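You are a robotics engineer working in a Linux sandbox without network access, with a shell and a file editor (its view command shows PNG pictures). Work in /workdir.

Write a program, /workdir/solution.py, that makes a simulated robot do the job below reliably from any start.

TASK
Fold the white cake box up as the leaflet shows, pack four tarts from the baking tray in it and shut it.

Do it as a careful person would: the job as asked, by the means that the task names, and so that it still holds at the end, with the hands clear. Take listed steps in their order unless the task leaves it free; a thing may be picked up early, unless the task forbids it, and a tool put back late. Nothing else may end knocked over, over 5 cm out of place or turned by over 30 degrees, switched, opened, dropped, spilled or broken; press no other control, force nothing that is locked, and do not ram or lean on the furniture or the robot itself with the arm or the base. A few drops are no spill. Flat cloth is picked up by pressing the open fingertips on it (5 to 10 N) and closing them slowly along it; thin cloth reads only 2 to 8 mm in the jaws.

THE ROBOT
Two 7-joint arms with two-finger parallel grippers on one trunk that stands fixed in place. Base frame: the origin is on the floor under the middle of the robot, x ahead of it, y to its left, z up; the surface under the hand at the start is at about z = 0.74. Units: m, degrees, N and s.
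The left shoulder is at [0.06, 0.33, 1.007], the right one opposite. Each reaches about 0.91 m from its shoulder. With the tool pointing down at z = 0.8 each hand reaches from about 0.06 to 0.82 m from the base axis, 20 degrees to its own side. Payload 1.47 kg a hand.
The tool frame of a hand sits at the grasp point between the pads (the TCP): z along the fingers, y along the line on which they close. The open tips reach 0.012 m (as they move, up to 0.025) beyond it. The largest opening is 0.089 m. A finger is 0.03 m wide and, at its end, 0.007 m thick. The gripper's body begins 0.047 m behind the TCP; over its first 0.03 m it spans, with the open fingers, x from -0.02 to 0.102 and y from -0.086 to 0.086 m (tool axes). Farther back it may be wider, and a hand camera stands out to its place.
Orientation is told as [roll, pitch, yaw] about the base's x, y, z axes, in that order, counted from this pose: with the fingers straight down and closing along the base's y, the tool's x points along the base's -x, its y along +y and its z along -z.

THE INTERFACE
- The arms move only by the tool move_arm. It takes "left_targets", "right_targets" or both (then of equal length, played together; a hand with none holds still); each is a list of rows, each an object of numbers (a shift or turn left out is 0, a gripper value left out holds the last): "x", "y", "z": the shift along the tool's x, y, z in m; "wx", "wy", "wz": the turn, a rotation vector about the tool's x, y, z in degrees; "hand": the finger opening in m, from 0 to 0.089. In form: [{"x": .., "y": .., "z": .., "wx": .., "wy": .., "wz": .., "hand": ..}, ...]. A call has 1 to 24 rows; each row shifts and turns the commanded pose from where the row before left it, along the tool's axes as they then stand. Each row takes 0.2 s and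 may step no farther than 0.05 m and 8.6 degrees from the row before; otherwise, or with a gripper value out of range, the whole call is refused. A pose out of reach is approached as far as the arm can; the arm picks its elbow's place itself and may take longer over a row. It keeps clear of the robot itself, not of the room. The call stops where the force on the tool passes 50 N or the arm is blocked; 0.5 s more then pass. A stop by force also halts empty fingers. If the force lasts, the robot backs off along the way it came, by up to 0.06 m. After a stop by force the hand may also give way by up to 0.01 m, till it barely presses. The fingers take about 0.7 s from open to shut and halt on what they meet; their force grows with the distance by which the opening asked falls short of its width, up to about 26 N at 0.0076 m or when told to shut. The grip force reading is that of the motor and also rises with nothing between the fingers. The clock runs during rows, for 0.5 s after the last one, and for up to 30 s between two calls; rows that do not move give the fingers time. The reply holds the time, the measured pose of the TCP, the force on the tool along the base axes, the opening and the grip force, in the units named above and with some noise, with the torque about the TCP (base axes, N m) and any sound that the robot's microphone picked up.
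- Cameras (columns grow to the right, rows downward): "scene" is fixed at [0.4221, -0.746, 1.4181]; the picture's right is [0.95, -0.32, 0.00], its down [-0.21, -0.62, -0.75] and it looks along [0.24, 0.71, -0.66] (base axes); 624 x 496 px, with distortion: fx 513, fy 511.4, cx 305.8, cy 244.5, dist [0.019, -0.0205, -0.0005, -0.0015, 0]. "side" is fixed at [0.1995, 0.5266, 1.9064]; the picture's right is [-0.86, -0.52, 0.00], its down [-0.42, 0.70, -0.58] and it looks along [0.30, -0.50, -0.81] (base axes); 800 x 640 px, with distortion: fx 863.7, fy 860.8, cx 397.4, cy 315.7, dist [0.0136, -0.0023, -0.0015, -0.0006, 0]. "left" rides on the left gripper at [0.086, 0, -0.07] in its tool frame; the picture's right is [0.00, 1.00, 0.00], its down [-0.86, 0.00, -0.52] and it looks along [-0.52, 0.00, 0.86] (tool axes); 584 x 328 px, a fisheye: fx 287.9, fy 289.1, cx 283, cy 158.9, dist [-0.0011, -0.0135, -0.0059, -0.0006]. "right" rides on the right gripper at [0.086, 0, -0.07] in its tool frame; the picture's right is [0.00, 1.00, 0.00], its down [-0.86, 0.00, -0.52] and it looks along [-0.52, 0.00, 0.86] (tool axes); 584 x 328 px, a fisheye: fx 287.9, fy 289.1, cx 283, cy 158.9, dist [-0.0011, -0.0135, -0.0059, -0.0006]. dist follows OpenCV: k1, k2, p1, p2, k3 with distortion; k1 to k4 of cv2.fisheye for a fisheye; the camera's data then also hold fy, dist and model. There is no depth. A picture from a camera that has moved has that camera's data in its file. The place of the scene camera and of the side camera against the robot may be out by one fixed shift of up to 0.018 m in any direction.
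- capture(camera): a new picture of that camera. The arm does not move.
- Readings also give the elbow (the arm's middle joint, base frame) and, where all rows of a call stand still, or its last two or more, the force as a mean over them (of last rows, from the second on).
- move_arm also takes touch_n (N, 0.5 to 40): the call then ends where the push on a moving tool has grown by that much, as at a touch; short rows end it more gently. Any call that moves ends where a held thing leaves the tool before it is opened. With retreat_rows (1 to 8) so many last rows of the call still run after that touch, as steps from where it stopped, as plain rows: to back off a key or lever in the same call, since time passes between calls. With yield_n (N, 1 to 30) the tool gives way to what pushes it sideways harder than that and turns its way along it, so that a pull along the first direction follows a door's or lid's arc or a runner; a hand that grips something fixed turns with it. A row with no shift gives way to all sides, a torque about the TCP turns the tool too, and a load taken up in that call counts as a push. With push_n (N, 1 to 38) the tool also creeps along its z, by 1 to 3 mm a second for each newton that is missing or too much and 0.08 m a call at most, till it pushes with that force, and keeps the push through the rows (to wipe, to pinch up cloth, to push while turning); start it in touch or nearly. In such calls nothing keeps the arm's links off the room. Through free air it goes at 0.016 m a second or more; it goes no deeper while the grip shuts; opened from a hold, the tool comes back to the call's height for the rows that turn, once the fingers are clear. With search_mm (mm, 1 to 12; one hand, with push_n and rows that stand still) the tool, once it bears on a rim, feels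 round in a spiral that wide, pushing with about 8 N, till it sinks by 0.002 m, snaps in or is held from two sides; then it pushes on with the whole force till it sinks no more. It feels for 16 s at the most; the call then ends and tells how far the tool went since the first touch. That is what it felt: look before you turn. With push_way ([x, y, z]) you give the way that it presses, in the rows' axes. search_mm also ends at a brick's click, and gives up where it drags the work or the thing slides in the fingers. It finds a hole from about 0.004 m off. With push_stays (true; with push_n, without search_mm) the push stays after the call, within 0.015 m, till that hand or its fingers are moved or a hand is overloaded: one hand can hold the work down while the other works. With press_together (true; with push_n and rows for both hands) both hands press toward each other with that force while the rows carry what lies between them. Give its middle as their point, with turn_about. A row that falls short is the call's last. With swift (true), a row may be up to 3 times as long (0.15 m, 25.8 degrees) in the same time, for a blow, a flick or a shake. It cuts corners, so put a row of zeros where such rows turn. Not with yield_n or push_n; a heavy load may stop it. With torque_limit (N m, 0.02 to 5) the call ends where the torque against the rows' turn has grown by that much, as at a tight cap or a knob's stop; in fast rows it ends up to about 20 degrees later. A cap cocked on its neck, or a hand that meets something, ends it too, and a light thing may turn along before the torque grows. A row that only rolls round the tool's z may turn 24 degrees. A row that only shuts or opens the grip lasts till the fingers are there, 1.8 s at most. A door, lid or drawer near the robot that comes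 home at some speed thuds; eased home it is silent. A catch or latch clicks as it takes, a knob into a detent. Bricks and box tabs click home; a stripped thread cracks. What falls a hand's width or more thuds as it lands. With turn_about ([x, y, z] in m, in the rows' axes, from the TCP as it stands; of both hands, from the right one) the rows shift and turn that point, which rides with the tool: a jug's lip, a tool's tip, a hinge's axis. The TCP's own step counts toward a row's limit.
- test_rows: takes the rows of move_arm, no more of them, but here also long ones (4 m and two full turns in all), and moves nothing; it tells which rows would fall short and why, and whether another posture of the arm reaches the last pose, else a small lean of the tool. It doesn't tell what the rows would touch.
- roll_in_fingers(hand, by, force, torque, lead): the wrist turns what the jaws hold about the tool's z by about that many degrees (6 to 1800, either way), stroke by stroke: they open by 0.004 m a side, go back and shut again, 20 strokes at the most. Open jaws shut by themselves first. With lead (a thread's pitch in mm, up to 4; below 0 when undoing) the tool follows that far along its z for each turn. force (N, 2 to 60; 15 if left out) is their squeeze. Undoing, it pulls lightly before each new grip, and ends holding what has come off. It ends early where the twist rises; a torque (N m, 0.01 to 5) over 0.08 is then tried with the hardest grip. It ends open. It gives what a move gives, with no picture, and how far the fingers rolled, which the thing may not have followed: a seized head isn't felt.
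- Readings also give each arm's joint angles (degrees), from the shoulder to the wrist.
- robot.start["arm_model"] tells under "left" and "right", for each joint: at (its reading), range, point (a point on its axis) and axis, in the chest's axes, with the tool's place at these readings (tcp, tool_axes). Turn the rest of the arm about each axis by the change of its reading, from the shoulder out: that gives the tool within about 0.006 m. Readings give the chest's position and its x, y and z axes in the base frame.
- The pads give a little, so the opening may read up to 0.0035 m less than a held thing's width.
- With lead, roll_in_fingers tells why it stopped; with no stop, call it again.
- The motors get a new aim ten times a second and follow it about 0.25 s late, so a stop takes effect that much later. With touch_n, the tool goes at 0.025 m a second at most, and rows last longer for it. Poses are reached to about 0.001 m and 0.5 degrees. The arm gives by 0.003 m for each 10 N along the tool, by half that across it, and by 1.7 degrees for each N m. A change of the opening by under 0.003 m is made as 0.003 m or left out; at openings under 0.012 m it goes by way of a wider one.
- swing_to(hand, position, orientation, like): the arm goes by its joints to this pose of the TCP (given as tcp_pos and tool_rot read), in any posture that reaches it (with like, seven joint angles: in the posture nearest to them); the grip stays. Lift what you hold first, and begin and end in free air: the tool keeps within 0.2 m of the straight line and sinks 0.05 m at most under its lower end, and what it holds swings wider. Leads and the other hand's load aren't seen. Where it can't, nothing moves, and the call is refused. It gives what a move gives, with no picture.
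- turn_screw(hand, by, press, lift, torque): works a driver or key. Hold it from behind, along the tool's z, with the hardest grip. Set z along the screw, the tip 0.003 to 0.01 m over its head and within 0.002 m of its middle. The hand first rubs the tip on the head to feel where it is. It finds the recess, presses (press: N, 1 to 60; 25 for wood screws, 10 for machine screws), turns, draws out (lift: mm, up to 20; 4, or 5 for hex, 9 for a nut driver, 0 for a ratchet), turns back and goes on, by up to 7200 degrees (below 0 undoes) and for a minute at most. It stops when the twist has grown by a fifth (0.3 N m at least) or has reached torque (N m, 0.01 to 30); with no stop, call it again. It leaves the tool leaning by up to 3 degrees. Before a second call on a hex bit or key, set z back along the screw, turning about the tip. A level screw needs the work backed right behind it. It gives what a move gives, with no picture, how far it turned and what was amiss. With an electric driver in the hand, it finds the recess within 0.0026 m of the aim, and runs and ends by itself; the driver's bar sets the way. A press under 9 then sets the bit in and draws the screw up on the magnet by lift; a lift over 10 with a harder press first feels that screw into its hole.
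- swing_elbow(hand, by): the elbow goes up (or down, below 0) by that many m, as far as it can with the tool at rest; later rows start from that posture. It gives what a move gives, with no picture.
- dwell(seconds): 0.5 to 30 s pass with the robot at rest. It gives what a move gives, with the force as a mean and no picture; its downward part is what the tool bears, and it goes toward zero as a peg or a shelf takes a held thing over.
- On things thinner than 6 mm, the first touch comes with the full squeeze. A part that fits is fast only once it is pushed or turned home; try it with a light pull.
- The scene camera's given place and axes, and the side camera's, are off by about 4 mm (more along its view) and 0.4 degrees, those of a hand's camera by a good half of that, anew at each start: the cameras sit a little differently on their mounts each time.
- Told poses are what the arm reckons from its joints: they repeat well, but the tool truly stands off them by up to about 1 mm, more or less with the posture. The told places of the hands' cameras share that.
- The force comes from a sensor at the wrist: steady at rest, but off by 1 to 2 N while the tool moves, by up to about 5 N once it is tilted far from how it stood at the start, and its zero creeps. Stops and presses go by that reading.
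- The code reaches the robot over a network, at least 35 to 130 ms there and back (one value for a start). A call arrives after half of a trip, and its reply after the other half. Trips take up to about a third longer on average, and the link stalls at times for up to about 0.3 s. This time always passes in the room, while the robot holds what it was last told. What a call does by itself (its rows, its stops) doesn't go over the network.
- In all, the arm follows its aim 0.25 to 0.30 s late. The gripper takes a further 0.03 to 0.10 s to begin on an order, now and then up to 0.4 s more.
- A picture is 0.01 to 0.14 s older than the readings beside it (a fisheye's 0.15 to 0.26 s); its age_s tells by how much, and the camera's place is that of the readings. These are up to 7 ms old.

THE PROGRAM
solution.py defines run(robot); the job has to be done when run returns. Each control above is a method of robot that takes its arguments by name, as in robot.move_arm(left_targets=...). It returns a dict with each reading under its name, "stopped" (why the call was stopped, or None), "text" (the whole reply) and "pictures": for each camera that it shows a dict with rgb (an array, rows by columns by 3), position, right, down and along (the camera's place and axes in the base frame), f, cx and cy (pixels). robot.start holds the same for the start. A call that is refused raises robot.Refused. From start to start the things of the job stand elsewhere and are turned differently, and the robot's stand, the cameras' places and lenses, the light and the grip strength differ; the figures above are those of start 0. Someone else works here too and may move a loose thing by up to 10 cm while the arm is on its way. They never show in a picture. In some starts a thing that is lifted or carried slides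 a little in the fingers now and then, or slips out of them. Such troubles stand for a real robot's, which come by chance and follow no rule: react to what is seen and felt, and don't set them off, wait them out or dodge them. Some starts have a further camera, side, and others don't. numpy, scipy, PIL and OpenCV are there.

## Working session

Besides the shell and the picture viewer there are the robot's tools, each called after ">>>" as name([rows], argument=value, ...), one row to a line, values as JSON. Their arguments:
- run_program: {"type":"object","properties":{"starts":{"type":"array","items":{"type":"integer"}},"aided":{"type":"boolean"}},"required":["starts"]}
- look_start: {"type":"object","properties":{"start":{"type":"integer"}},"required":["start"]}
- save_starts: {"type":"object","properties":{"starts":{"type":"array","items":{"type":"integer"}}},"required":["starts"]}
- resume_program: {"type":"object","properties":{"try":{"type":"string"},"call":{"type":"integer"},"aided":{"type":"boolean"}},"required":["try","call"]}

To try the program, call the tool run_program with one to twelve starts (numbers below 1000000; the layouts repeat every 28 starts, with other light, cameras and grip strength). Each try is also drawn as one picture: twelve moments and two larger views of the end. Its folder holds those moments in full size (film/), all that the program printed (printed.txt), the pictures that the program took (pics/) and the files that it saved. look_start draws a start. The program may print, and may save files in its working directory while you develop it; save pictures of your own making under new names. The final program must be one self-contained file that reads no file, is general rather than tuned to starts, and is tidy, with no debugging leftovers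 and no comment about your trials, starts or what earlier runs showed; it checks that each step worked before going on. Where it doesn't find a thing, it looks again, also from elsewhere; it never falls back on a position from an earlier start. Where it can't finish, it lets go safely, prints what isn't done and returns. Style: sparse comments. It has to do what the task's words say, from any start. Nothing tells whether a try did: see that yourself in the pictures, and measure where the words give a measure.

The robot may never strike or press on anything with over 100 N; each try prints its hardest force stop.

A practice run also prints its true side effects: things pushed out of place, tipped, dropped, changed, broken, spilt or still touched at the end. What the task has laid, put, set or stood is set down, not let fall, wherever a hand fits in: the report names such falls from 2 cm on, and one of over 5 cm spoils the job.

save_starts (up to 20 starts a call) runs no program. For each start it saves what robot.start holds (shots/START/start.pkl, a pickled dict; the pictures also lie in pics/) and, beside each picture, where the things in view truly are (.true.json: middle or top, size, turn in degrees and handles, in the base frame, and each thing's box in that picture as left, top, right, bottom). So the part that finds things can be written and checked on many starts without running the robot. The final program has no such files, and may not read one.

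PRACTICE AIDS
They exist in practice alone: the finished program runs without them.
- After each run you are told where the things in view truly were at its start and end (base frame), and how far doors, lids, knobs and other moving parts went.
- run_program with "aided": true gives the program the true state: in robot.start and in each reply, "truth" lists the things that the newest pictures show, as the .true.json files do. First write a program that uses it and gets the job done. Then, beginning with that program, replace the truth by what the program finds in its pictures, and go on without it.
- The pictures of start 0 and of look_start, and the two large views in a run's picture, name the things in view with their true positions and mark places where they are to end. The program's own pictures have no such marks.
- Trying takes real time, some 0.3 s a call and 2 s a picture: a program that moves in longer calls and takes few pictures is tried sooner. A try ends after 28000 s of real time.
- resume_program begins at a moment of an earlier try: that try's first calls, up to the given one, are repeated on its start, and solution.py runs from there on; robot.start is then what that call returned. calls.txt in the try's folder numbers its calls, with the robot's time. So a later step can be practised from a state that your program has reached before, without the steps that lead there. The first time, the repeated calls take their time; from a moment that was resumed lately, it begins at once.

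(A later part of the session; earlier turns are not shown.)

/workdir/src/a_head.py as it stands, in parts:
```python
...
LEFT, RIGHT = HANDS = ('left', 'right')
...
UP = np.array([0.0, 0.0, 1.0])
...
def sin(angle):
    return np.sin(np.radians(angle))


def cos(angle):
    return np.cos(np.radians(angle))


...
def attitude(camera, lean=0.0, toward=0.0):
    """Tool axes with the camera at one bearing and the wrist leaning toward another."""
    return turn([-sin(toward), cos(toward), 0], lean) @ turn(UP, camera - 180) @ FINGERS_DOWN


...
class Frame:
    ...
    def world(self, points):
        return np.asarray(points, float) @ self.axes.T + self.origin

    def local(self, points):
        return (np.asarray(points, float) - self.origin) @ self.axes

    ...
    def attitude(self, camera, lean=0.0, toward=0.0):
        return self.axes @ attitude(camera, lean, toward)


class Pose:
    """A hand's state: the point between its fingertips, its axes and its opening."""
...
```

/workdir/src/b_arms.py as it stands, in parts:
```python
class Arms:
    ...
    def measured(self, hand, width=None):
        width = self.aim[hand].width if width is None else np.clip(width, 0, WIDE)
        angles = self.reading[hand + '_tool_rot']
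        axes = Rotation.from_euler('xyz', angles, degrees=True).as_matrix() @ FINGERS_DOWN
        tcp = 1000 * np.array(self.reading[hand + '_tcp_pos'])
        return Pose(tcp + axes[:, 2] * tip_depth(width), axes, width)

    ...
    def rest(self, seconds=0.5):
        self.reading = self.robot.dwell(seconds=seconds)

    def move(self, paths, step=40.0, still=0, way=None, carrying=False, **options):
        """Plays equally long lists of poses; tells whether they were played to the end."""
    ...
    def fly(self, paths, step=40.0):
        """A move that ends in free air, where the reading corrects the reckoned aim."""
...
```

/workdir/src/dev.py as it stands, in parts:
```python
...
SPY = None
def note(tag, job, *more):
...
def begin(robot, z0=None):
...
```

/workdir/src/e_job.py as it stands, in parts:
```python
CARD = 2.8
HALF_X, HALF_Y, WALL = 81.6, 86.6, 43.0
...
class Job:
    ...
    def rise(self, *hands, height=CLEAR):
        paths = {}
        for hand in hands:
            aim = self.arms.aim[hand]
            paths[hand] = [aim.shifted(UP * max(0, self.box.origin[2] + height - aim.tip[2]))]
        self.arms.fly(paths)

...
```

>>> resume_program(try="025_start3", call=262, aided=true)

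```text
start 3: the program ran to its end; ended at 532 s after 54 calls; force stops 0; side effects: none; picture: runs/026_start3/film.png
truly, at the start (base frame, m): white cake box middle [0.623, -0.069, 0.745], turned -179.0 degrees; tart middle [0.56, 0.241, 0.761], turned -6.0 degrees; white cake box inside top [0.623, -0.07, 0.747], turned -179.0 degrees; tart middle [0.658, 0.322, 0.761], turned 114.0 degrees; tart middle [0.569, 0.331, 0.761], turned 34.0 degrees; tart middle [0.649, 0.232, 0.761], turned 74.0 degrees; white cake box right side middle [0.52, -0.071, 0.745], turned to 0.0 degrees (shut 90.0, open 0.0); white cake box right front ear middle [0.518, 0.04, 0.745], turned to -0.0 degrees (shut 90.0, open 0.0); white cake box right back ear middle [0.522, -0.178, 0.745], turned to 0.0 degrees (shut 90.0, open 0.0); baking tray middle [0.609, 0.281, 0.748], turned -6.0 degrees; white cake box front wall middle [0.621, 0.04, 0.745], turned to -0.0 degrees (shut 90.0, open 0.0); white cake box wall top middle [0.621, 0.065, 0.745], turned to -0.0 degrees (shut 90.0, open 0.0); white cake box inner wall middle [0.62, 0.089, 0.745], turned to 0.0 degrees (shut 90.0, open 0.0); white cake box back wall middle [0.625, -0.177, 0.745], turned to -0.0 degrees (shut 90.0, open 0.0); white cake box right lid wing middle [0.534, -0.284, 0.745], turned to 0.0 degrees (shut 90.0, open 0.0); white cake box left side middle [0.726, -0.067, 0.745], turned to 0.0 degrees (shut 90.0, open 0.0)
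truly, at the end (base frame, m): white cake box middle [0.459, -0.13, 0.745], turned -90.0 degrees; tart middle [0.493, -0.163, 0.76], turned -5.0 degrees; white cake box inside top [0.461, -0.13, 0.747], turned -90.0 degrees; tart middle [0.493, -0.098, 0.76], turned 113.0 degrees; tart middle [0.427, -0.163, 0.76], turned 32.0 degrees; tart middle [0.428, -0.097, 0.76], turned 74.0 degrees; white cake box wall top middle [0.375, -0.129, 0.789], turned to 84.3 degrees (shut 90.0, open 0.0); white cake box inner wall middle [0.379, -0.129, 0.768], turned to 94.7 degrees (shut 90.0, open 0.0); white cake box left side middle [0.459, -0.048, 0.767], turned to 88.8 degrees (shut 90.0, open 0.0); white cake box front wall middle [0.372, -0.129, 0.767], turned to 89.3 degrees (shut 90.0, open 0.0); white cake box right front ear middle [0.375, -0.184, 0.768], turned to 89.5 degrees (shut 90.0, open 0.0); white cake box left back ear middle [0.54, -0.072, 0.767], turned to 94.7 degrees (shut 90.0, open 0.0); white cake box right side middle [0.459, -0.212, 0.767], turned to 88.8 degrees (shut 90.0, open 0.0); white cake box right back ear middle [0.54, -0.188, 0.767], turned to 93.9 degrees (shut 90.0, open 0.0); white cake box back wall middle [0.564, -0.13, 0.756], turned to 29.3 degrees (shut 90.0, open 0.0); white cake box left lid wing middle [0.652, -0.043, 0.818], turned to 49.1 degrees (shut 90.0, open 0.0)
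truly, parts that move: white cake box right side turns from 90 (shut) to 0 (open) degrees: 0 at the start, 0 to 88.9 on the way, 88.8 at the end; white cake box right front ear turns from 90 (shut) to 0 (open) degrees: -0 at the start, -0 to 90 on the way, 89.5 at the end; white cake box right back ear turns from 90 (shut) to 0 (open) degrees: 0 at the start, 0 to 95 on the way, 93.9 at the end; white cake box front wall turns from 90 (shut) to 0 (open) degrees: -0 at the start, -0 to 90.6 on the way, 89.3 at the end; white cake box wall top turns from 90 (shut) to 0 (open) degrees: -0 at the start, -0 to 85.7 on the way, 84.3 at the end; white cake box inner wall turns from 90 (shut) to 0 (open) degrees: 0 at the start, 0 to 95.7 on the way, 94.7 at the end; white cake box back wall turns from 90 (shut) to 0 (open) degrees: -0 at the start, -0 to 88.7 on the way, 29.3 at the end; white cake box right lid wing turns from 90 (shut) to 0 (open) degrees: 0 at the start, 0 to 99.7 on the way, 49.2 at the end
```

```bash
/workdir/L
```

```text
/workdir/runs/026_start3 00:41:12 calls 316
7 grip L(-0.3,-83.4,14.0)F(0.1,0.9,0.2)w9.6 R(161.8,262.7,259.5)F(-0.1,-0.3,-0.1) box(0,1,2,0,0) bw=30 fw=90 iw=96 lbe=95 llw=49 ls=89 lf=52 rbe=94 rfe=90 rlw=49 rs=89 wt=85
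8 turned L(0.3,-83.3,14.2)F(1.1,-0.1,0.4)w9.6 box(-0,-1,2,0,0) 
10 done L(0.4,-83.8,99.9)F(0.8,-0.2,0.0)w40.4 box(-0,-1,1,0,0) 
{'name': 'tart', 'centre': [0.56, 0.241, 0.761], 'size': [0.053, 0.052, 0.026], 'yaw': -6.0, 'tilt': 0, 'foot_top_z': [0.748, 0.773]}
16 grip L(-371.3,100.3,13.3)F(0.8,-0.2,0.0)w52.8 box(-0,-1,1,0,0)  0.1 52.8
18 lift L(-370.8,100.6,83.0)F(0.8,-0.2,-0.3)w52.8 box(-0,-1,1,0,0)  0.1 [-0.1  0.  -0.4] [0.827, 0.761, 0.761, 0.761]
20 set L(32.5,35.3,11.2)F(0.9,-0.2,0.3)w52.8 box(-0,-1,1,0,0) 
26 grip L(-451.7,197.4,12.9)F(0.6,-0.0,0.4)w51.6 box(-0,-1,1,0,0)  0.4 51.6
28 lift L(-451.7,197.6,83.2)F(0.8,-0.1,0.0)w51.6 box(-0,-1,1,0,0)  0.5 [0.  0.1 0.1] [0.831, 0.761, 0.761]
30 set L(-33.0,34.5,12.9)F(0.7,-0.1,0.0)w51.6 box(-0,-1,1,0,0) 
36 grip L(-460.7,109.2,13.6)F(0.9,-0.3,0.1)w50.4 box(-0,-1,1,0,0)  0.6 50.4
38 lift L(-461.2,108.7,83.3)F(0.6,-0.3,-0.3)w50.4 box(-0,-1,1,0,0)  0.3 [-0.1  0.2 -0.6] [0.831, 0.761]
40 set L(32.7,-31.2,12.4)F(0.7,0.1,1.6)w50.8 box(-0,-1,1,0,0) 
   ! 46 stopped in row 6 (left hand): the held thing left the tool; the commanded pose is now the measured one
47 grip L(-362.2,189.0,13.5)F(1.0,-0.2,-0.2)w49.7 box(-0,-1,1,0,0)  1.1 49.7
49 lift L(-362.0,189.2,82.9)F(1.2,-0.2,-0.4)w49.7 box(-0,-1,1,0,0)  1.6 [ 0.1 -0.3 -0.5] [0.83]
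51 set L(-33.7,-30.9,11.6)F(1.0,0.2,0.7)w49.7 box(-0,-1,1,0,0) 
[array([33., 33., 16.]), array([-32.,  33.,  16.]), array([ 33., -33.,  16.]), array([-33., -32.,  16.])]
323_scene.png 333_left.png 336_left.png 339_left.png 346_left.png 349_left.png 357_left.png 360_left.png 368_left.png 372_left.png 378_left.png 
```

```bash
cd /workdir && ./M 333 336 339 372 378
```

```text
(no output)
```

View /workdir/v/m.png

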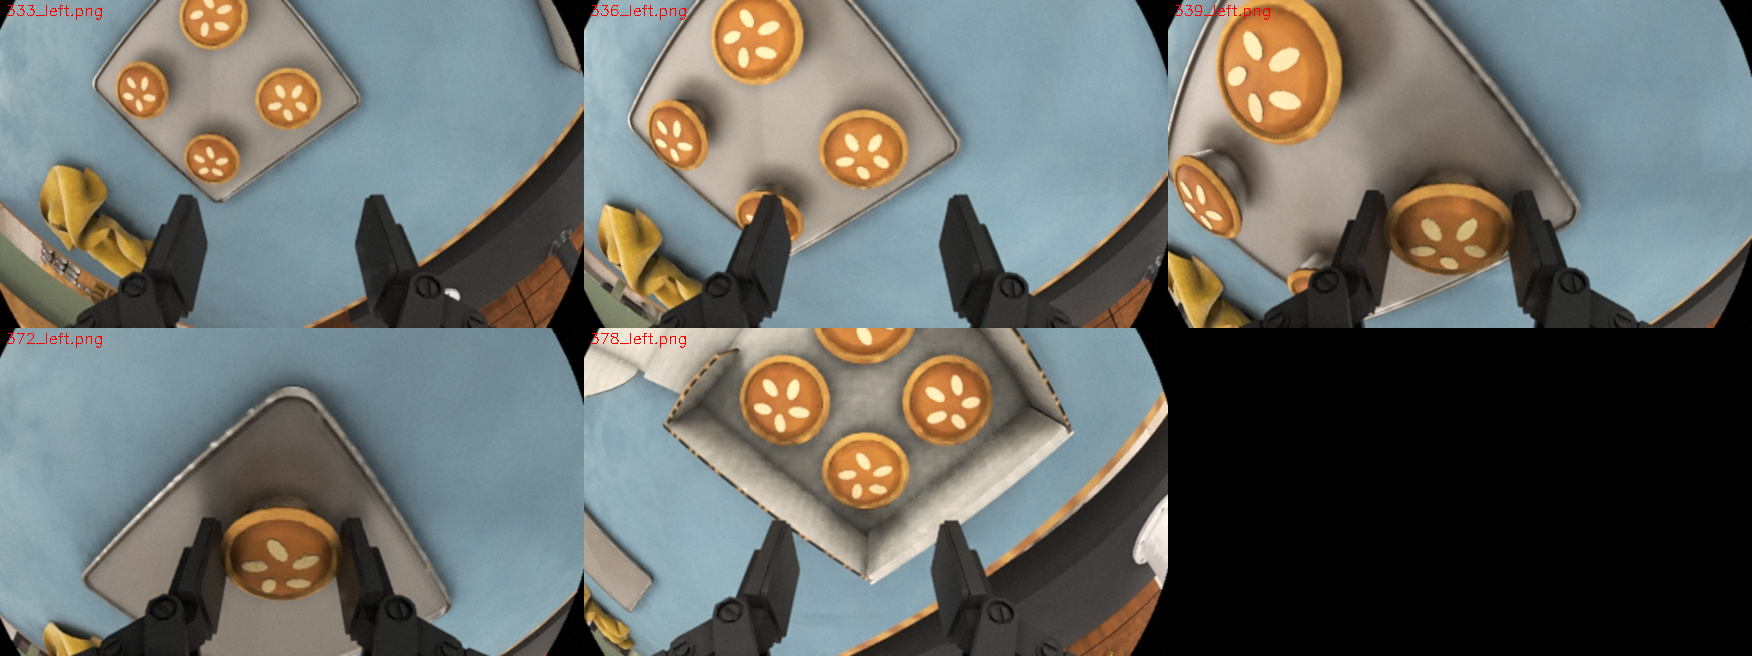

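```bash
cd /workdir && cat >> src/e_job.py <<'E'

    def lid_point(self, x, along, depth, back, lid):
        """A point measured from the lid's hinge, with back wall and lid folded by these angles."""
        slope = back + lid
        y = HALF_Y + WALL * cos(back) + along * cos(slope) - depth * sin(slope)
        z = CARD / 2 + WALL * sin(back) + along * sin(slope) + depth * cos(slope)
        return self.box.world([x, y, z])

    def tuck_wings(self, slope):
        arms = self.arms
        sides = {LEFT: -1, RIGHT: 1}

        def pose(side, x, back, lid, above=0):
            axes = self.box.attitude(90 - 90 * side, 28, 90 - 90 * side)
            corner = self.lid_point(side * x, 108, 20, back, lid) + above * UP
            return Pose(corner + 15 * axes[:, 0], axes)

        def paths(*stations):
            return {hand: [pose(side, *s) for s in stations] for hand, side in sides.items()}

        self.rise(*HANDS, height=180)
        arms.fly(paths((118, slope, 0, 90)))
        arms.fly(paths((112, slope, 0)), 20)
        note('at', self)
        arms.move(paths((74, slope, 0)), 5)
        note('squeeze', self)
        gap = sum(s * self.box.local(arms.measured(h).tip - arms.aim[h].tip + self.box.origin)[0] for h, s in sides.items()) / 2
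        x = 76 - gap
        arms.move(paths((x, slope, 0)), 5)
        note('squeeze', self, gap)
        for p in ((40,1),(50, 3), (60,7),(68, 12), (75,17),(81, 23), (87, 31), (90, 42), (90, 52), (90, 63), (90, 74)):
            arms.move(paths((x, *p)), 8)
            note('lid', self)
        SPY.capture(camera='scene')
        arms.fly(paths((105, 90, 74), (115, 90, 74, 80)), 10)
        note('done', self)
E
cat > e.py <<'E'
def run(robot):
    self=begin(robot,744); arms=self.arms
    self.tuck_wings(29.3)
    arms.rest(5)
    note('rest',self)
    SPY.capture(camera='left');note('rest',self);SPY.capture(camera='right');note('rest',self)
E
./mk
```

```text
(no output)
```

>>> resume_program(try="026_start3", call=315, aided=true)

```text
start 3: the program ran to its end; ended at 568 s after 23 calls; force stops 0; side effects: none; picture: runs/027_start3/film.png
truly, at the start (base frame, m): white cake box middle [0.623, -0.069, 0.745], turned -179.0 degrees; tart middle [0.56, 0.241, 0.761], turned -6.0 degrees; white cake box inside top [0.623, -0.07, 0.747], turned -179.0 degrees; tart middle [0.658, 0.322, 0.761], turned 114.0 degrees; tart middle [0.569, 0.331, 0.761], turned 34.0 degrees; tart middle [0.649, 0.232, 0.761], turned 74.0 degrees; white cake box right side middle [0.52, -0.071, 0.745], turned to 0.0 degrees (shut 90.0, open 0.0); white cake box right front ear middle [0.518, 0.04, 0.745], turned to -0.0 degrees (shut 90.0, open 0.0); white cake box right back ear middle [0.522, -0.178, 0.745], turned to 0.0 degrees (shut 90.0, open 0.0); baking tray middle [0.609, 0.281, 0.748], turned -6.0 degrees; white cake box front wall middle [0.621, 0.04, 0.745], turned to -0.0 degrees (shut 90.0, open 0.0); white cake box wall top middle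 [0.621, 0.065, 0.745], turned to -0.0 degrees (shut 90.0, open 0.0); white cake box inner wall middle [0.62, 0.089, 0.745], turned to 0.0 degrees (shut 90.0, open 0.0); white cake box back wall middle [0.625, -0.177, 0.745], turned to -0.0 degrees (shut 90.0, open 0.0); white cake box right lid wing middle [0.534, -0.284, 0.745], turned to 0.0 degrees (shut 90.0, open 0.0); white cake box left side middle [0.726, -0.067, 0.745], turned to 0.0 degrees (shut 90.0, open 0.0)
truly, at the end (base frame, m): white cake box middle [0.443, -0.13, 0.745], turned -90.0 degrees; tart middle [0.481, -0.163, 0.76], turned -5.0 degrees; white cake box inside top [0.445, -0.13, 0.747], turned -90.0 degrees; tart middle [0.48, -0.098, 0.76], turned 114.0 degrees; tart middle [0.415, -0.164, 0.76], turned 34.0 degrees; tart middle [0.414, -0.096, 0.76], turned 75.0 degrees; white cake box left side middle [0.443, -0.048, 0.767], turned to 88.8 degrees (shut 90.0, open 0.0); white cake box right side middle [0.443, -0.212, 0.767], turned to 88.8 degrees (shut 90.0, open 0.0); white cake box left back ear middle [0.524, -0.072, 0.767], turned to 94.7 degrees (shut 90.0, open 0.0); white cake box right back ear middle [0.525, -0.188, 0.767], turned to 93.9 degrees (shut 90.0, open 0.0); white cake box wall top middle [0.359, -0.13, 0.789], turned to 84.3 degrees (shut 90.0, open 0.0); white cake box inner wall middle [0.363, -0.13, 0.768], turned to 94.7 degrees (shut 90.0, open 0.0); white cake box front wall middle [0.356, -0.13, 0.767], turned to 89.3 degrees (shut 90.0, open 0.0); white cake box left lid wing middle [0.639, -0.043, 0.812], turned to 56.4 degrees (shut 90.0, open 0.0); white cake box right lid wing middle [0.64, -0.216, 0.812], turned to 56.7 degrees (shut 90.0, open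 0.0); white cake box back wall middle [0.549, -0.13, 0.755], turned to 26.1 degrees (shut 90.0, open 0.0)
truly, parts that move: white cake box right side turns from 90 (shut) to 0 (open) degrees: 0 at the start, 0 to 88.8 on the way, 88.8 at the end; white cake box right front ear turns from 90 (shut) to 0 (open) degrees: -0 at the start, -0 to 89.5 on the way, 89.5 at the end; white cake box right back ear turns from 90 (shut) to 0 (open) degrees: 0 at the start, 0 to 93.9 on the way, 93.9 at the end; white cake box front wall turns from 90 (shut) to 0 (open) degrees: -0 at the start, -0 to 89.5 on the way, 89.3 at the end; white cake box wall top turns from 90 (shut) to 0 (open) degrees: -0 at the start, -0 to 85 on the way, 84.3 at the end; white cake box inner wall turns from 90 (shut) to 0 (open) degrees: 0 at the start, 0 to 95.7 on the way, 94.7 at the end; white cake box back wall turns from 90 (shut) to 0 (open) degrees: -0 at the start, -0 to 86.7 on the way, 26.1 at the end; white cake box right lid wing turns from 90 (shut) to 0 (open) degrees: 0 at the start, 0 to 98.4 on the way, 56.7 at the end
```

```bash
/workdir/L
```

```text
/workdir/runs/027_start3 00:45:06 calls 338
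5 at L(-125.6,208.4,85.1)F(1.1,-0.2,0.1) R(124.7,208.7,85.6)F(-0.6,0.0,0.2) box(0,0,1,0,0) bw=29 lbe=95 llw=49 ls=89 lf=52 rbe=94 rlw=49 rs=89
6 squeeze L(-89.8,209.0,86.0)F(-3.4,0.3,0.6) R(90.4,209.1,86.4)F(4.1,-0.3,0.1) box(-0,-1,1,-1,0) bw=26 llw=94 rlw=95
7 squeeze box(0,0,1,0,0) llw=96 rlw=96 2.8540756772350164
8 lid L(-88.7,188.2,107.1)F(-3.1,0.0,-0.5) R(88.8,188.6,108.5)F(3.7,0.1,0.2) box(-0,-2,1,0,0) bw=37
9 lid L(-88.5,163.2,124.2)F(-2.7,-0.6,-0.7) R(87.8,163.6,125.7)F(3.6,-0.0,0.2) box(-0,-5,2,0,0) bw=46 llw=98
10 lid L(-88.4,132.0,137.3)F(-2.4,0.2,-0.3) R(87.9,131.9,138.7)F(3.0,-0.3,-0.1) box(-0,-10,2,0,0) bw=55 lfe=90 l=2
11 lid L(-88.4,102.3,143.8)F(-2.1,0.7,1.1) R(87.8,102.3,145.4)F(3.0,0.3,1.5) box(1,-15,1,0,0) bw=62 l=5
12 lid L(-88.0,75.2,144.1)F(-2.5,0.5,1.7) R(87.7,74.8,144.8)F(3.1,0.2,1.7) box(1,-15,1,0,0) bw=69 l=10
13 lid L(-87.6,49.5,138.0)F(-2.3,0.1,1.8) R(87.6,49.2,138.1)F(3.2,-0.4,1.9) box(1,-15,1,0,0) bw=77 l=11 rlw=98
14 lid L(-87.1,21.1,124.2)F(-1.8,-0.6,1.6) R(86.9,21.1,124.5)F(2.4,-0.0,1.0) box(1,-16,1,0,0) bw=87 l=13
15 lid L(-86.4,-0.5,104.6)F(1.1,0.3,0.2) R(85.7,-0.1,104.1)F(-0.4,-0.1,0.2) box(-0,-16,1,0,0) bw=26 fw=89 iw=95 rfe=90 wt=84
16 lid L(-87.3,-10.8,88.1)F(1.1,-0.1,0.1) R(85.2,-10.7,88.1)F(-0.7,-0.3,0.2) box(-0,-16,1,0,0) 
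17 lid L(-87.4,-18.5,68.3)F(1.2,-0.1,0.0) R(85.4,-17.7,68.6)F(-0.5,-0.4,0.3) box(-0,-16,1,0,0) 
18 lid L(-87.0,-22.6,47.9)F(1.2,-0.2,0.1) R(85.8,-22.3,47.7)F(-0.6,-0.1,-0.2) box(-0,-16,1,0,0) 
20 done L(-128.4,-22.4,127.6)F(0.9,-0.2,0.1) R(127.6,-22.8,128.3)F(-0.5,-0.2,-0.1) box(-0,-16,1,0,0) llw=56 rlw=57
21 rest box(-0,-16,1,0,0) 
22 rest box(-0,-16,1,0,0) 
23 rest box(-0,-16,1,0,0) 
381_scene.png 398_scene.png 401_left.png 402_right.png 
```

```bash
cd /workdir && ls runs | tail -2 && python3 - <<'E'
s=open('src/e_job.py').read()
s=s.replace("def pose(side, x, back, lid, above=0):","def pose(side, x, back, lid, above=0, ahead=0):")
s=s.replace("self.lid_point(side * x, 108, 20, back, lid) + above * UP","self.lid_point(side * x, 112, 14, back, lid) + self.box.axes @ [0, -ahead, above]")
s=s.replace("paths((112, slope, 0)), 20","paths((108, slope, 0, -7)), 20")
s=s.replace("paths((74, slope, 0)), 5","paths((92, slope, 0, -7), (73, slope, 0)), 5")
s=s.replace("x = 76 - gap","x = 76.8 - gap")
s=s.replace("((40,1),(50, 3), (60,7),(68, 12), (75,17),(81, 23), (87, 31), (90, 42), (90, 52), (90, 63), (90, 74))","((45,1), (60,3),(72, 8), (82,12),(89, 18), (90, 28,0,2), (90, 40,0,5), (90, 52,0,7), (90, 63,0,7), (90, 74,0,7))")
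open('src/e_job.py','w').write(s)
E
./mk
```

```text
026_start3
027_start3
```

>>> resume_program(try="026_start3", call=315, aided=true)

```text
start 3: the program ran to its end; ended at 568 s after 22 calls; force stops 0; side effects: none; picture: runs/028_start3/film.png
truly, at the start (base frame, m): white cake box middle [0.623, -0.069, 0.745], turned -179.0 degrees; tart middle [0.56, 0.241, 0.761], turned -6.0 degrees; white cake box inside top [0.623, -0.07, 0.747], turned -179.0 degrees; tart middle [0.658, 0.322, 0.761], turned 114.0 degrees; tart middle [0.569, 0.331, 0.761], turned 34.0 degrees; tart middle [0.649, 0.232, 0.761], turned 74.0 degrees; white cake box right side middle [0.52, -0.071, 0.745], turned to 0.0 degrees (shut 90.0, open 0.0); white cake box right front ear middle [0.518, 0.04, 0.745], turned to -0.0 degrees (shut 90.0, open 0.0); white cake box right back ear middle [0.522, -0.178, 0.745], turned to 0.0 degrees (shut 90.0, open 0.0); baking tray middle [0.609, 0.281, 0.748], turned -6.0 degrees; white cake box front wall middle [0.621, 0.04, 0.745], turned to -0.0 degrees (shut 90.0, open 0.0); white cake box wall top middle [0.621, 0.065, 0.745], turned to -0.0 degrees (shut 90.0, open 0.0); white cake box inner wall middle [0.62, 0.089, 0.745], turned to 0.0 degrees (shut 90.0, open 0.0); white cake box back wall middle [0.625, -0.177, 0.745], turned to -0.0 degrees (shut 90.0, open 0.0); white cake box right lid wing middle [0.534, -0.284, 0.745], turned to 0.0 degrees (shut 90.0, open 0.0); white cake box left side middle [0.726, -0.067, 0.745], turned to 0.0 degrees (shut 90.0, open 0.0)
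truly, at the end (base frame, m): white cake box middle [0.283, -0.131, 0.745], turned -90.0 degrees; tart middle [0.322, -0.164, 0.76], turned -5.0 degrees; white cake box inside top [0.285, -0.131, 0.747], turned -90.0 degrees; tart middle [0.321, -0.099, 0.76], turned 113.0 degrees; tart middle [0.254, -0.165, 0.76], turned 33.0 degrees; tart middle [0.254, -0.097, 0.76], turned 75.0 degrees; white cake box left lid wing middle [0.446, -0.043, 0.847], turned to 47.6 degrees (shut 90.0, open 0.0); white cake box right lid wing middle [0.446, -0.219, 0.847], turned to 48.5 degrees (shut 90.0, open 0.0); white cake box lid middle [0.454, -0.131, 0.837], turned to 13.0 degrees (shut 90.0, open 0.0); white cake box lid flap middle [0.499, -0.131, 0.918], turned to 51.7 degrees (shut 90.0, open 0.0); white cake box left back ear middle [0.365, -0.073, 0.767], turned to 94.7 degrees (shut 90.0, open 0.0); white cake box right back ear middle [0.365, -0.189, 0.767], turned to 93.9 degrees (shut 90.0, open 0.0); white cake box back wall middle [0.387, -0.131, 0.759], turned to 39.1 degrees (shut 90.0, open 0.0); white cake box left side middle [0.283, -0.049, 0.767], turned to 88.8 degrees (shut 90.0, open 0.0); white cake box right side middle [0.284, -0.213, 0.767], turned to 88.8 degrees (shut 90.0, open 0.0); white cake box wall top middle [0.2, -0.131, 0.789], turned to 84.3 degrees (shut 90.0, open 0.0)
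truly, parts that move: white cake box right side turns from 90 (shut) to 0 (open) degrees: 0 at the start, 0 to 88.8 on the way, 88.8 at the end; white cake box right front ear turns from 90 (shut) to 0 (open) degrees: -0 at the start, -0 to 89.5 on the way, 89.5 at the end; white cake box right back ear turns from 90 (shut) to 0 (open) degrees: 0 at the start, 0 to 93.9 on the way, 93.9 at the end; white cake box front wall turns from 90 (shut) to 0 (open) degrees: -0 at the start, -0 to 89.3 on the way, 89.3 at the end; white cake box wall top turns from 90 (shut) to 0 (open) degrees: -0 at the start, -0 to 84.3 on the way, 84.3 at the end; white cake box inner wall turns from 90 (shut) to 0 (open) degrees: 0 at the start, 0 to 94.7 on the way, 94.7 at the end; white cake box back wall turns from 90 (shut) to 0 (open) degrees: -0 at the start, -0 to 88.8 on the way, 39.1 at the end; white cake box right lid wing turns from 90 (shut) to 0 (open) degrees: 0 at the start, 0 to 58.5 on the way, 48.5 at the end
```

```bash
/workdir/L
```

```text
/workdir/runs/028_start3 00:53:08 calls 337
5 at L(-122.0,215.0,75.6)F(1.1,-0.3,-0.1) R(120.7,214.5,75.3)F(-0.5,-0.3,0.2) box(0,0,1,0,0) bw=29 lbe=95 llw=49 ls=89 lf=52 rbe=94 rlw=49 rs=89
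6 squeeze L(-89.5,216.5,82.3)F(-4.3,-0.2,0.3) R(90.1,215.5,82.8)F(4.9,-0.6,-0.7) box(0,3,1,0,0) bw=38 llw=59 rlw=58
7 squeeze box(0,3,1,0,0)  3.5481105126618075
8 lid L(-86.5,184.1,114.7)F(0.5,-0.0,-0.6) R(86.1,184.5,116.2)F(0.2,-0.3,-0.2) box(1,3,1,0,0) bw=55 llw=54 l=2 rlw=55
9 lid L(-85.9,146.4,137.6)F(1.2,-0.0,-0.4) R(86.2,146.2,137.9)F(-0.4,0.2,-0.4) box(2,2,1,0,0) bw=69 llw=49 l=4 rfe=90 rlw=49
10 lid L(-86.9,106.0,147.8)F(1.0,-0.3,-0.1) R(86.2,105.8,148.3)F(-0.5,0.2,0.0) box(2,-25,1,0,0) bw=73
11 lid L(-85.8,71.1,146.6)F(0.9,0.4,0.0) R(86.1,71.4,148.3)F(-0.8,0.0,-0.1) box(2,-47,1,0,0) bw=77 l=6
12 lid L(-86.1,41.1,139.7)F(1.0,0.5,0.8) R(85.6,41.6,141.1)F(-0.7,-0.3,0.2) box(2,-48,1,1,0) bw=87
13 lid L(-86.6,19.5,129.1)F(1.0,0.1,0.1) R(85.9,19.6,129.4)F(-0.5,0.1,0.2) box(2,-67,1,1,0) 
14 lid L(-85.8,-1.2,113.3)F(1.1,-0.0,0.0) R(85.5,-0.9,114.0)F(-0.3,-0.2,-0.5) box(2,-137,1,0,0) bw=69 l=4
15 lid L(-86.3,-16.4,94.7)F(0.9,0.2,0.2) R(85.8,-17.2,95.4)F(-0.4,0.0,0.4) box(1,-151,1,0,0) bw=68
16 lid L(-86.6,-26.1,74.5)F(1.1,-0.0,0.2) R(85.7,-26.0,75.7)F(-0.2,0.5,0.6) box(1,-155,1,0,0) 
17 lid L(-86.6,-29.4,56.1)F(-0.1,1.1,3.9) R(86.7,-30.2,55.9)F(1.3,1.4,3.2) box(1,-175,1,0,0) bw=35 llw=48 l=36
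19 done L(-128.0,-24.2,133.4)F(1.1,-0.4,-0.1) R(127.9,-24.7,134.7)F(-0.8,-0.3,0.0) box(1,-176,1,0,0) bw=39 l=13
20 rest box(1,-176,1,0,0) 
21 rest box(1,-176,1,0,0) wt=84
22 rest box(1,-176,1,0,0) 
382_scene.png 398_scene.png 401_left.png 402_right.png 
```

```bash
cd /workdir; ls; cat mk L M; cat src/a_head.py src/b_arms.py
```

```text
L
M
__pycache__
cam.py
e.py
lib0.py
mk
pics
runs
shots
solution.py
src
start0
truth.py
v
#!/bin/bash
cd /workdir; (for f in src/[a-z]_*.py; do cat $f; echo; echo; done; cat src/dev.py e.py) > solution.py; python3 -m py_compile solution.py
#!/bin/bash
d=$(ls -d /workdir/runs/* | tail -1); echo $d $(date +%T) calls $(wc -l < $d/calls.txt); cat $d/log.txt; ls $d/pics | grep png | grep -v ^000 | tr '\n' ' '
#!/usr/bin/env python3
import sys,glob,cv2,numpy as np
d=sorted(glob.glob('/workdir/runs/*'))[-1]
a=sys.argv[1:]
if a and a[0].startswith('@'): d=glob.glob('/workdir/runs/'+a[0][1:]+'*')[0]; a=a[1:]
fs=[]
for n in a: fs+=sorted(glob.glob(f'{d}/pics/{n}*.png'))+sorted(glob.glob(f'{d}/{n}*.png'))
ims=[]
for f in fs:
    im=cv2.imread(f); s=584/im.shape[1]; im=cv2.resize(im,None,fx=s,fy=s); cv2.putText(im,f.split('/')[-1],(5,15),0,0.5,(0,0,255)); ims.append(im)
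n=2 if len(ims)<5 else 3
while len(ims)%n: ims.append(ims[-1]*0)
rows=[]
for i in range(0,len(ims),n):
    h=max(x.shape[0] for x in ims[i:i+n]); rows.append(np.hstack([np.pad(x,((0,h-x.shape[0]),(0,0),(0,0))) for x in ims[i:i+n]]))
cv2.imwrite('/workdir/v/m.png',np.vstack(rows))
"""Folds the white cake box, packs four tarts in it and shuts it.

Lengths are in mm and angles in degrees. The box frame lies on the table under the middle
of the box's floor, with y toward the lid and z up.
"""
import re

import cv2
import numpy as np
from scipy.spatial.transform import Rotation

LEFT, RIGHT = HANDS = ('left', 'right')
FINGERS_DOWN = np.diag([-1.0, 1.0, -1.0])
UP = np.array([0.0, 0.0, 1.0])
WIDE = 89.0


class Failure(Exception):
    """A step could not be done."""


def sin(angle):
    return np.sin(np.radians(angle))


def cos(angle):
    return np.cos(np.radians(angle))


def wrap(angle):
    return (angle + 180.0) % 360.0 - 180.0


def turn(axis, angle):
    return Rotation.from_rotvec(np.radians(angle) * np.asarray(axis, float)).as_matrix()


def attitude(camera, lean=0.0, toward=0.0):
    """Tool axes with the camera at one bearing and the wrist leaning toward another."""
    return turn([-sin(toward), cos(toward), 0], lean) @ turn(UP, camera - 180) @ FINGERS_DOWN


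def tip_depth(width):
    """How far the fingertips reach beyond the TCP."""
    return np.interp(width, [0, 15, 30, 45, 60, 75, 89], [24.3, 25, 24.8, 23.5, 21, 17.2, 12])


class Frame:
    """An upright frame on the table."""

    def __init__(self, origin, yaw):
        self.origin = np.array(origin, float)
        self.yaw = float(yaw)
        self.axes = turn(UP, yaw)

    def world(self, points):
        return np.asarray(points, float) @ self.axes.T + self.origin

    def local(self, points):
        return (np.asarray(points, float) - self.origin) @ self.axes

    def at(self, x, y, yaw=0.0):
        return Frame(self.world([x, y, 0]), self.yaw + yaw)

    def attitude(self, camera, lean=0.0, toward=0.0):
        return self.axes @ attitude(camera, lean, toward)


class Pose:
    """A hand's state: the point between its fingertips, its axes and its opening."""

    def __init__(self, tip, axes, width=0.0):
        self.tip = np.array(tip, float)
        self.axes = axes
        self.width = float(width)

    @property
    def tcp(self):
        return self.tip - self.axes[:, 2] * tip_depth(self.width)

    def shifted(self, shift):
        return Pose(self.tip + shift, self.axes, self.width)

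    def opened(self, width):
        return Pose(self.tip, self.axes, width)

    def turned(self, pivot, axis, angle):
        spin = turn(axis, angle)
        return Pose(pivot + spin @ (self.tip - pivot), spin @ self.axes, self.width)

    def arc(self, pivot, axis, angle):
        angles = np.linspace(0, angle, int(abs(angle) / 5) + 2)[1:]
        return [self.turned(pivot, axis, a) for a in angles]

    def toward(self, other, part):
        spin = Rotation.from_matrix(self.axes.T @ other.axes).as_rotvec()
        return Pose(self.tip + part * (other.tip - self.tip),
                    self.axes @ Rotation.from_rotvec(part * spin).as_matrix(),
                    self.width + part * (other.width - self.width))
class Arms:
    """Moves the hands through absolute poses and keeps track of where they are aimed."""

    def __init__(self, robot):
        self.robot = robot
        self.reading = robot.dwell(seconds=0.5)
        self.aim = {}
        for hand in HANDS:
            self.aim[hand] = self.measured(hand, 1000 * self.reading[hand + '_grip_width'])
        self.unsure = set(HANDS)

    def measured(self, hand, width=None):
        width = self.aim[hand].width if width is None else np.clip(width, 0, WIDE)
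        angles = self.reading[hand + '_tool_rot']
        axes = Rotation.from_euler('xyz', angles, degrees=True).as_matrix() @ FINGERS_DOWN
        tcp = 1000 * np.array(self.reading[hand + '_tcp_pos'])
        return Pose(tcp + axes[:, 2] * tip_depth(width), axes, width)

    def force(self, hand):
        return np.array(self.reading[hand + '_ft_force'])

    def opening(self, hand):
        return 1000 * self.reading[hand + '_grip_width']

    def rest(self, seconds=0.5):
        self.reading = self.robot.dwell(seconds=seconds)

    def move(self, paths, step=40.0, still=0, way=None, carrying=False, **options):
        """Plays equally long lists of poses; tells whether they were played to the end."""
        poses = {hand: [self.aim[hand]] for hand in paths}
        for goals in zip(*paths.values()):
            legs = {hand: (poses[hand][-1], goal) for hand, goal in zip(paths, goals)}
            count = max(self._row_count(a, b, step) for a, b in legs.values())
            for hand, (a, b) in legs.items():
                poses[hand] += [a.toward(b, (i + 1) / count) for i in range(count)]
        for hand in paths:
            poses[hand] += poses[hand][-1:] * still
        poses = {hand: path[1:] for hand, path in poses.items()}
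        while poses[hand]:
            if way is not None:
                options['push_way'] = (self.aim[hand].axes.T @ way).tolist()
            rows = {h + '_targets': list(map(self._row, [self.aim[h]] + path, path[:24]))
                    for h, path in poses.items()}
            self.reading = self.robot.move_arm(**rows, **options)
            cut = bool(self.reading['stopped']) or 'out of reach' in self.reading['text']
            for h, path in poses.items():
                if cut or 'push_n' in options:
                    self.aim[h] = self.measured(h, self.opening(h) if 'hand' in str(rows) else None)
                    self.unsure.add(h)
                else:
                    self.aim[h] = path[:24][-1]
            # Card that slides off a pad ends a call just as a lost load does.
            slid = re.search(r'stopped in row (\d+).*left the tool', self.reading['text'])
            if cut and (carrying or not slid):
                return False
            played = max(1, int(slid[1]) - 1) if cut else 24
            poses = {h: path[played:] for h, path in poses.items()}
        return True

    def fly(self, paths, step=40.0):
        """A move that ends in free air, where the reading corrects the reckoned aim."""
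        done = self.move(paths, step, still=1)
        for hand in paths:
            trust = 1.0 if hand in self.unsure else 0.4
            self.aim[hand] = self.aim[hand].toward(self.measured(hand), trust)
            self.unsure.discard(hand)
        return done

    def touch(self, hand, shift, force=3.0):
        self.move({hand: [self.aim[hand].shifted(shift)]}, step=2.0, touch_n=force)
        return bool(self.reading['stopped'])

    def push(self, hand, force, way, shift=(0, 0, 0), step=2.0, still=0, **options):
        return self.move({hand: [self.aim[hand].shifted(shift)]}, step, still, way,
                         push_n=force, **options)

    @staticmethod
    def _row_count(a, b, step):
        spin = np.degrees(Rotation.from_matrix(a.axes.T @ b.axes).magnitude())
        return int(np.ceil(max(1, np.linalg.norm(b.tip - a.tip) / step - 1e-6, spin / 8,
                               abs(b.width - a.width) / 22)))

    @staticmethod
    def _row(a, b):
        shift = a.axes.T @ (b.tcp - a.tcp) / 1000
        spin = Rotation.from_matrix(a.axes.T @ b.axes).as_rotvec(degrees=True)
        row = dict(zip(('x', 'y', 'z', 'wx', 'wy', 'wz'), [*shift.tolist(), *spin.tolist()]))
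        if abs(b.width - a.width) > 1e-6:
            row['hand'] = float(np.clip(b.width, 0, WIDE)) / 1000
        return row
```

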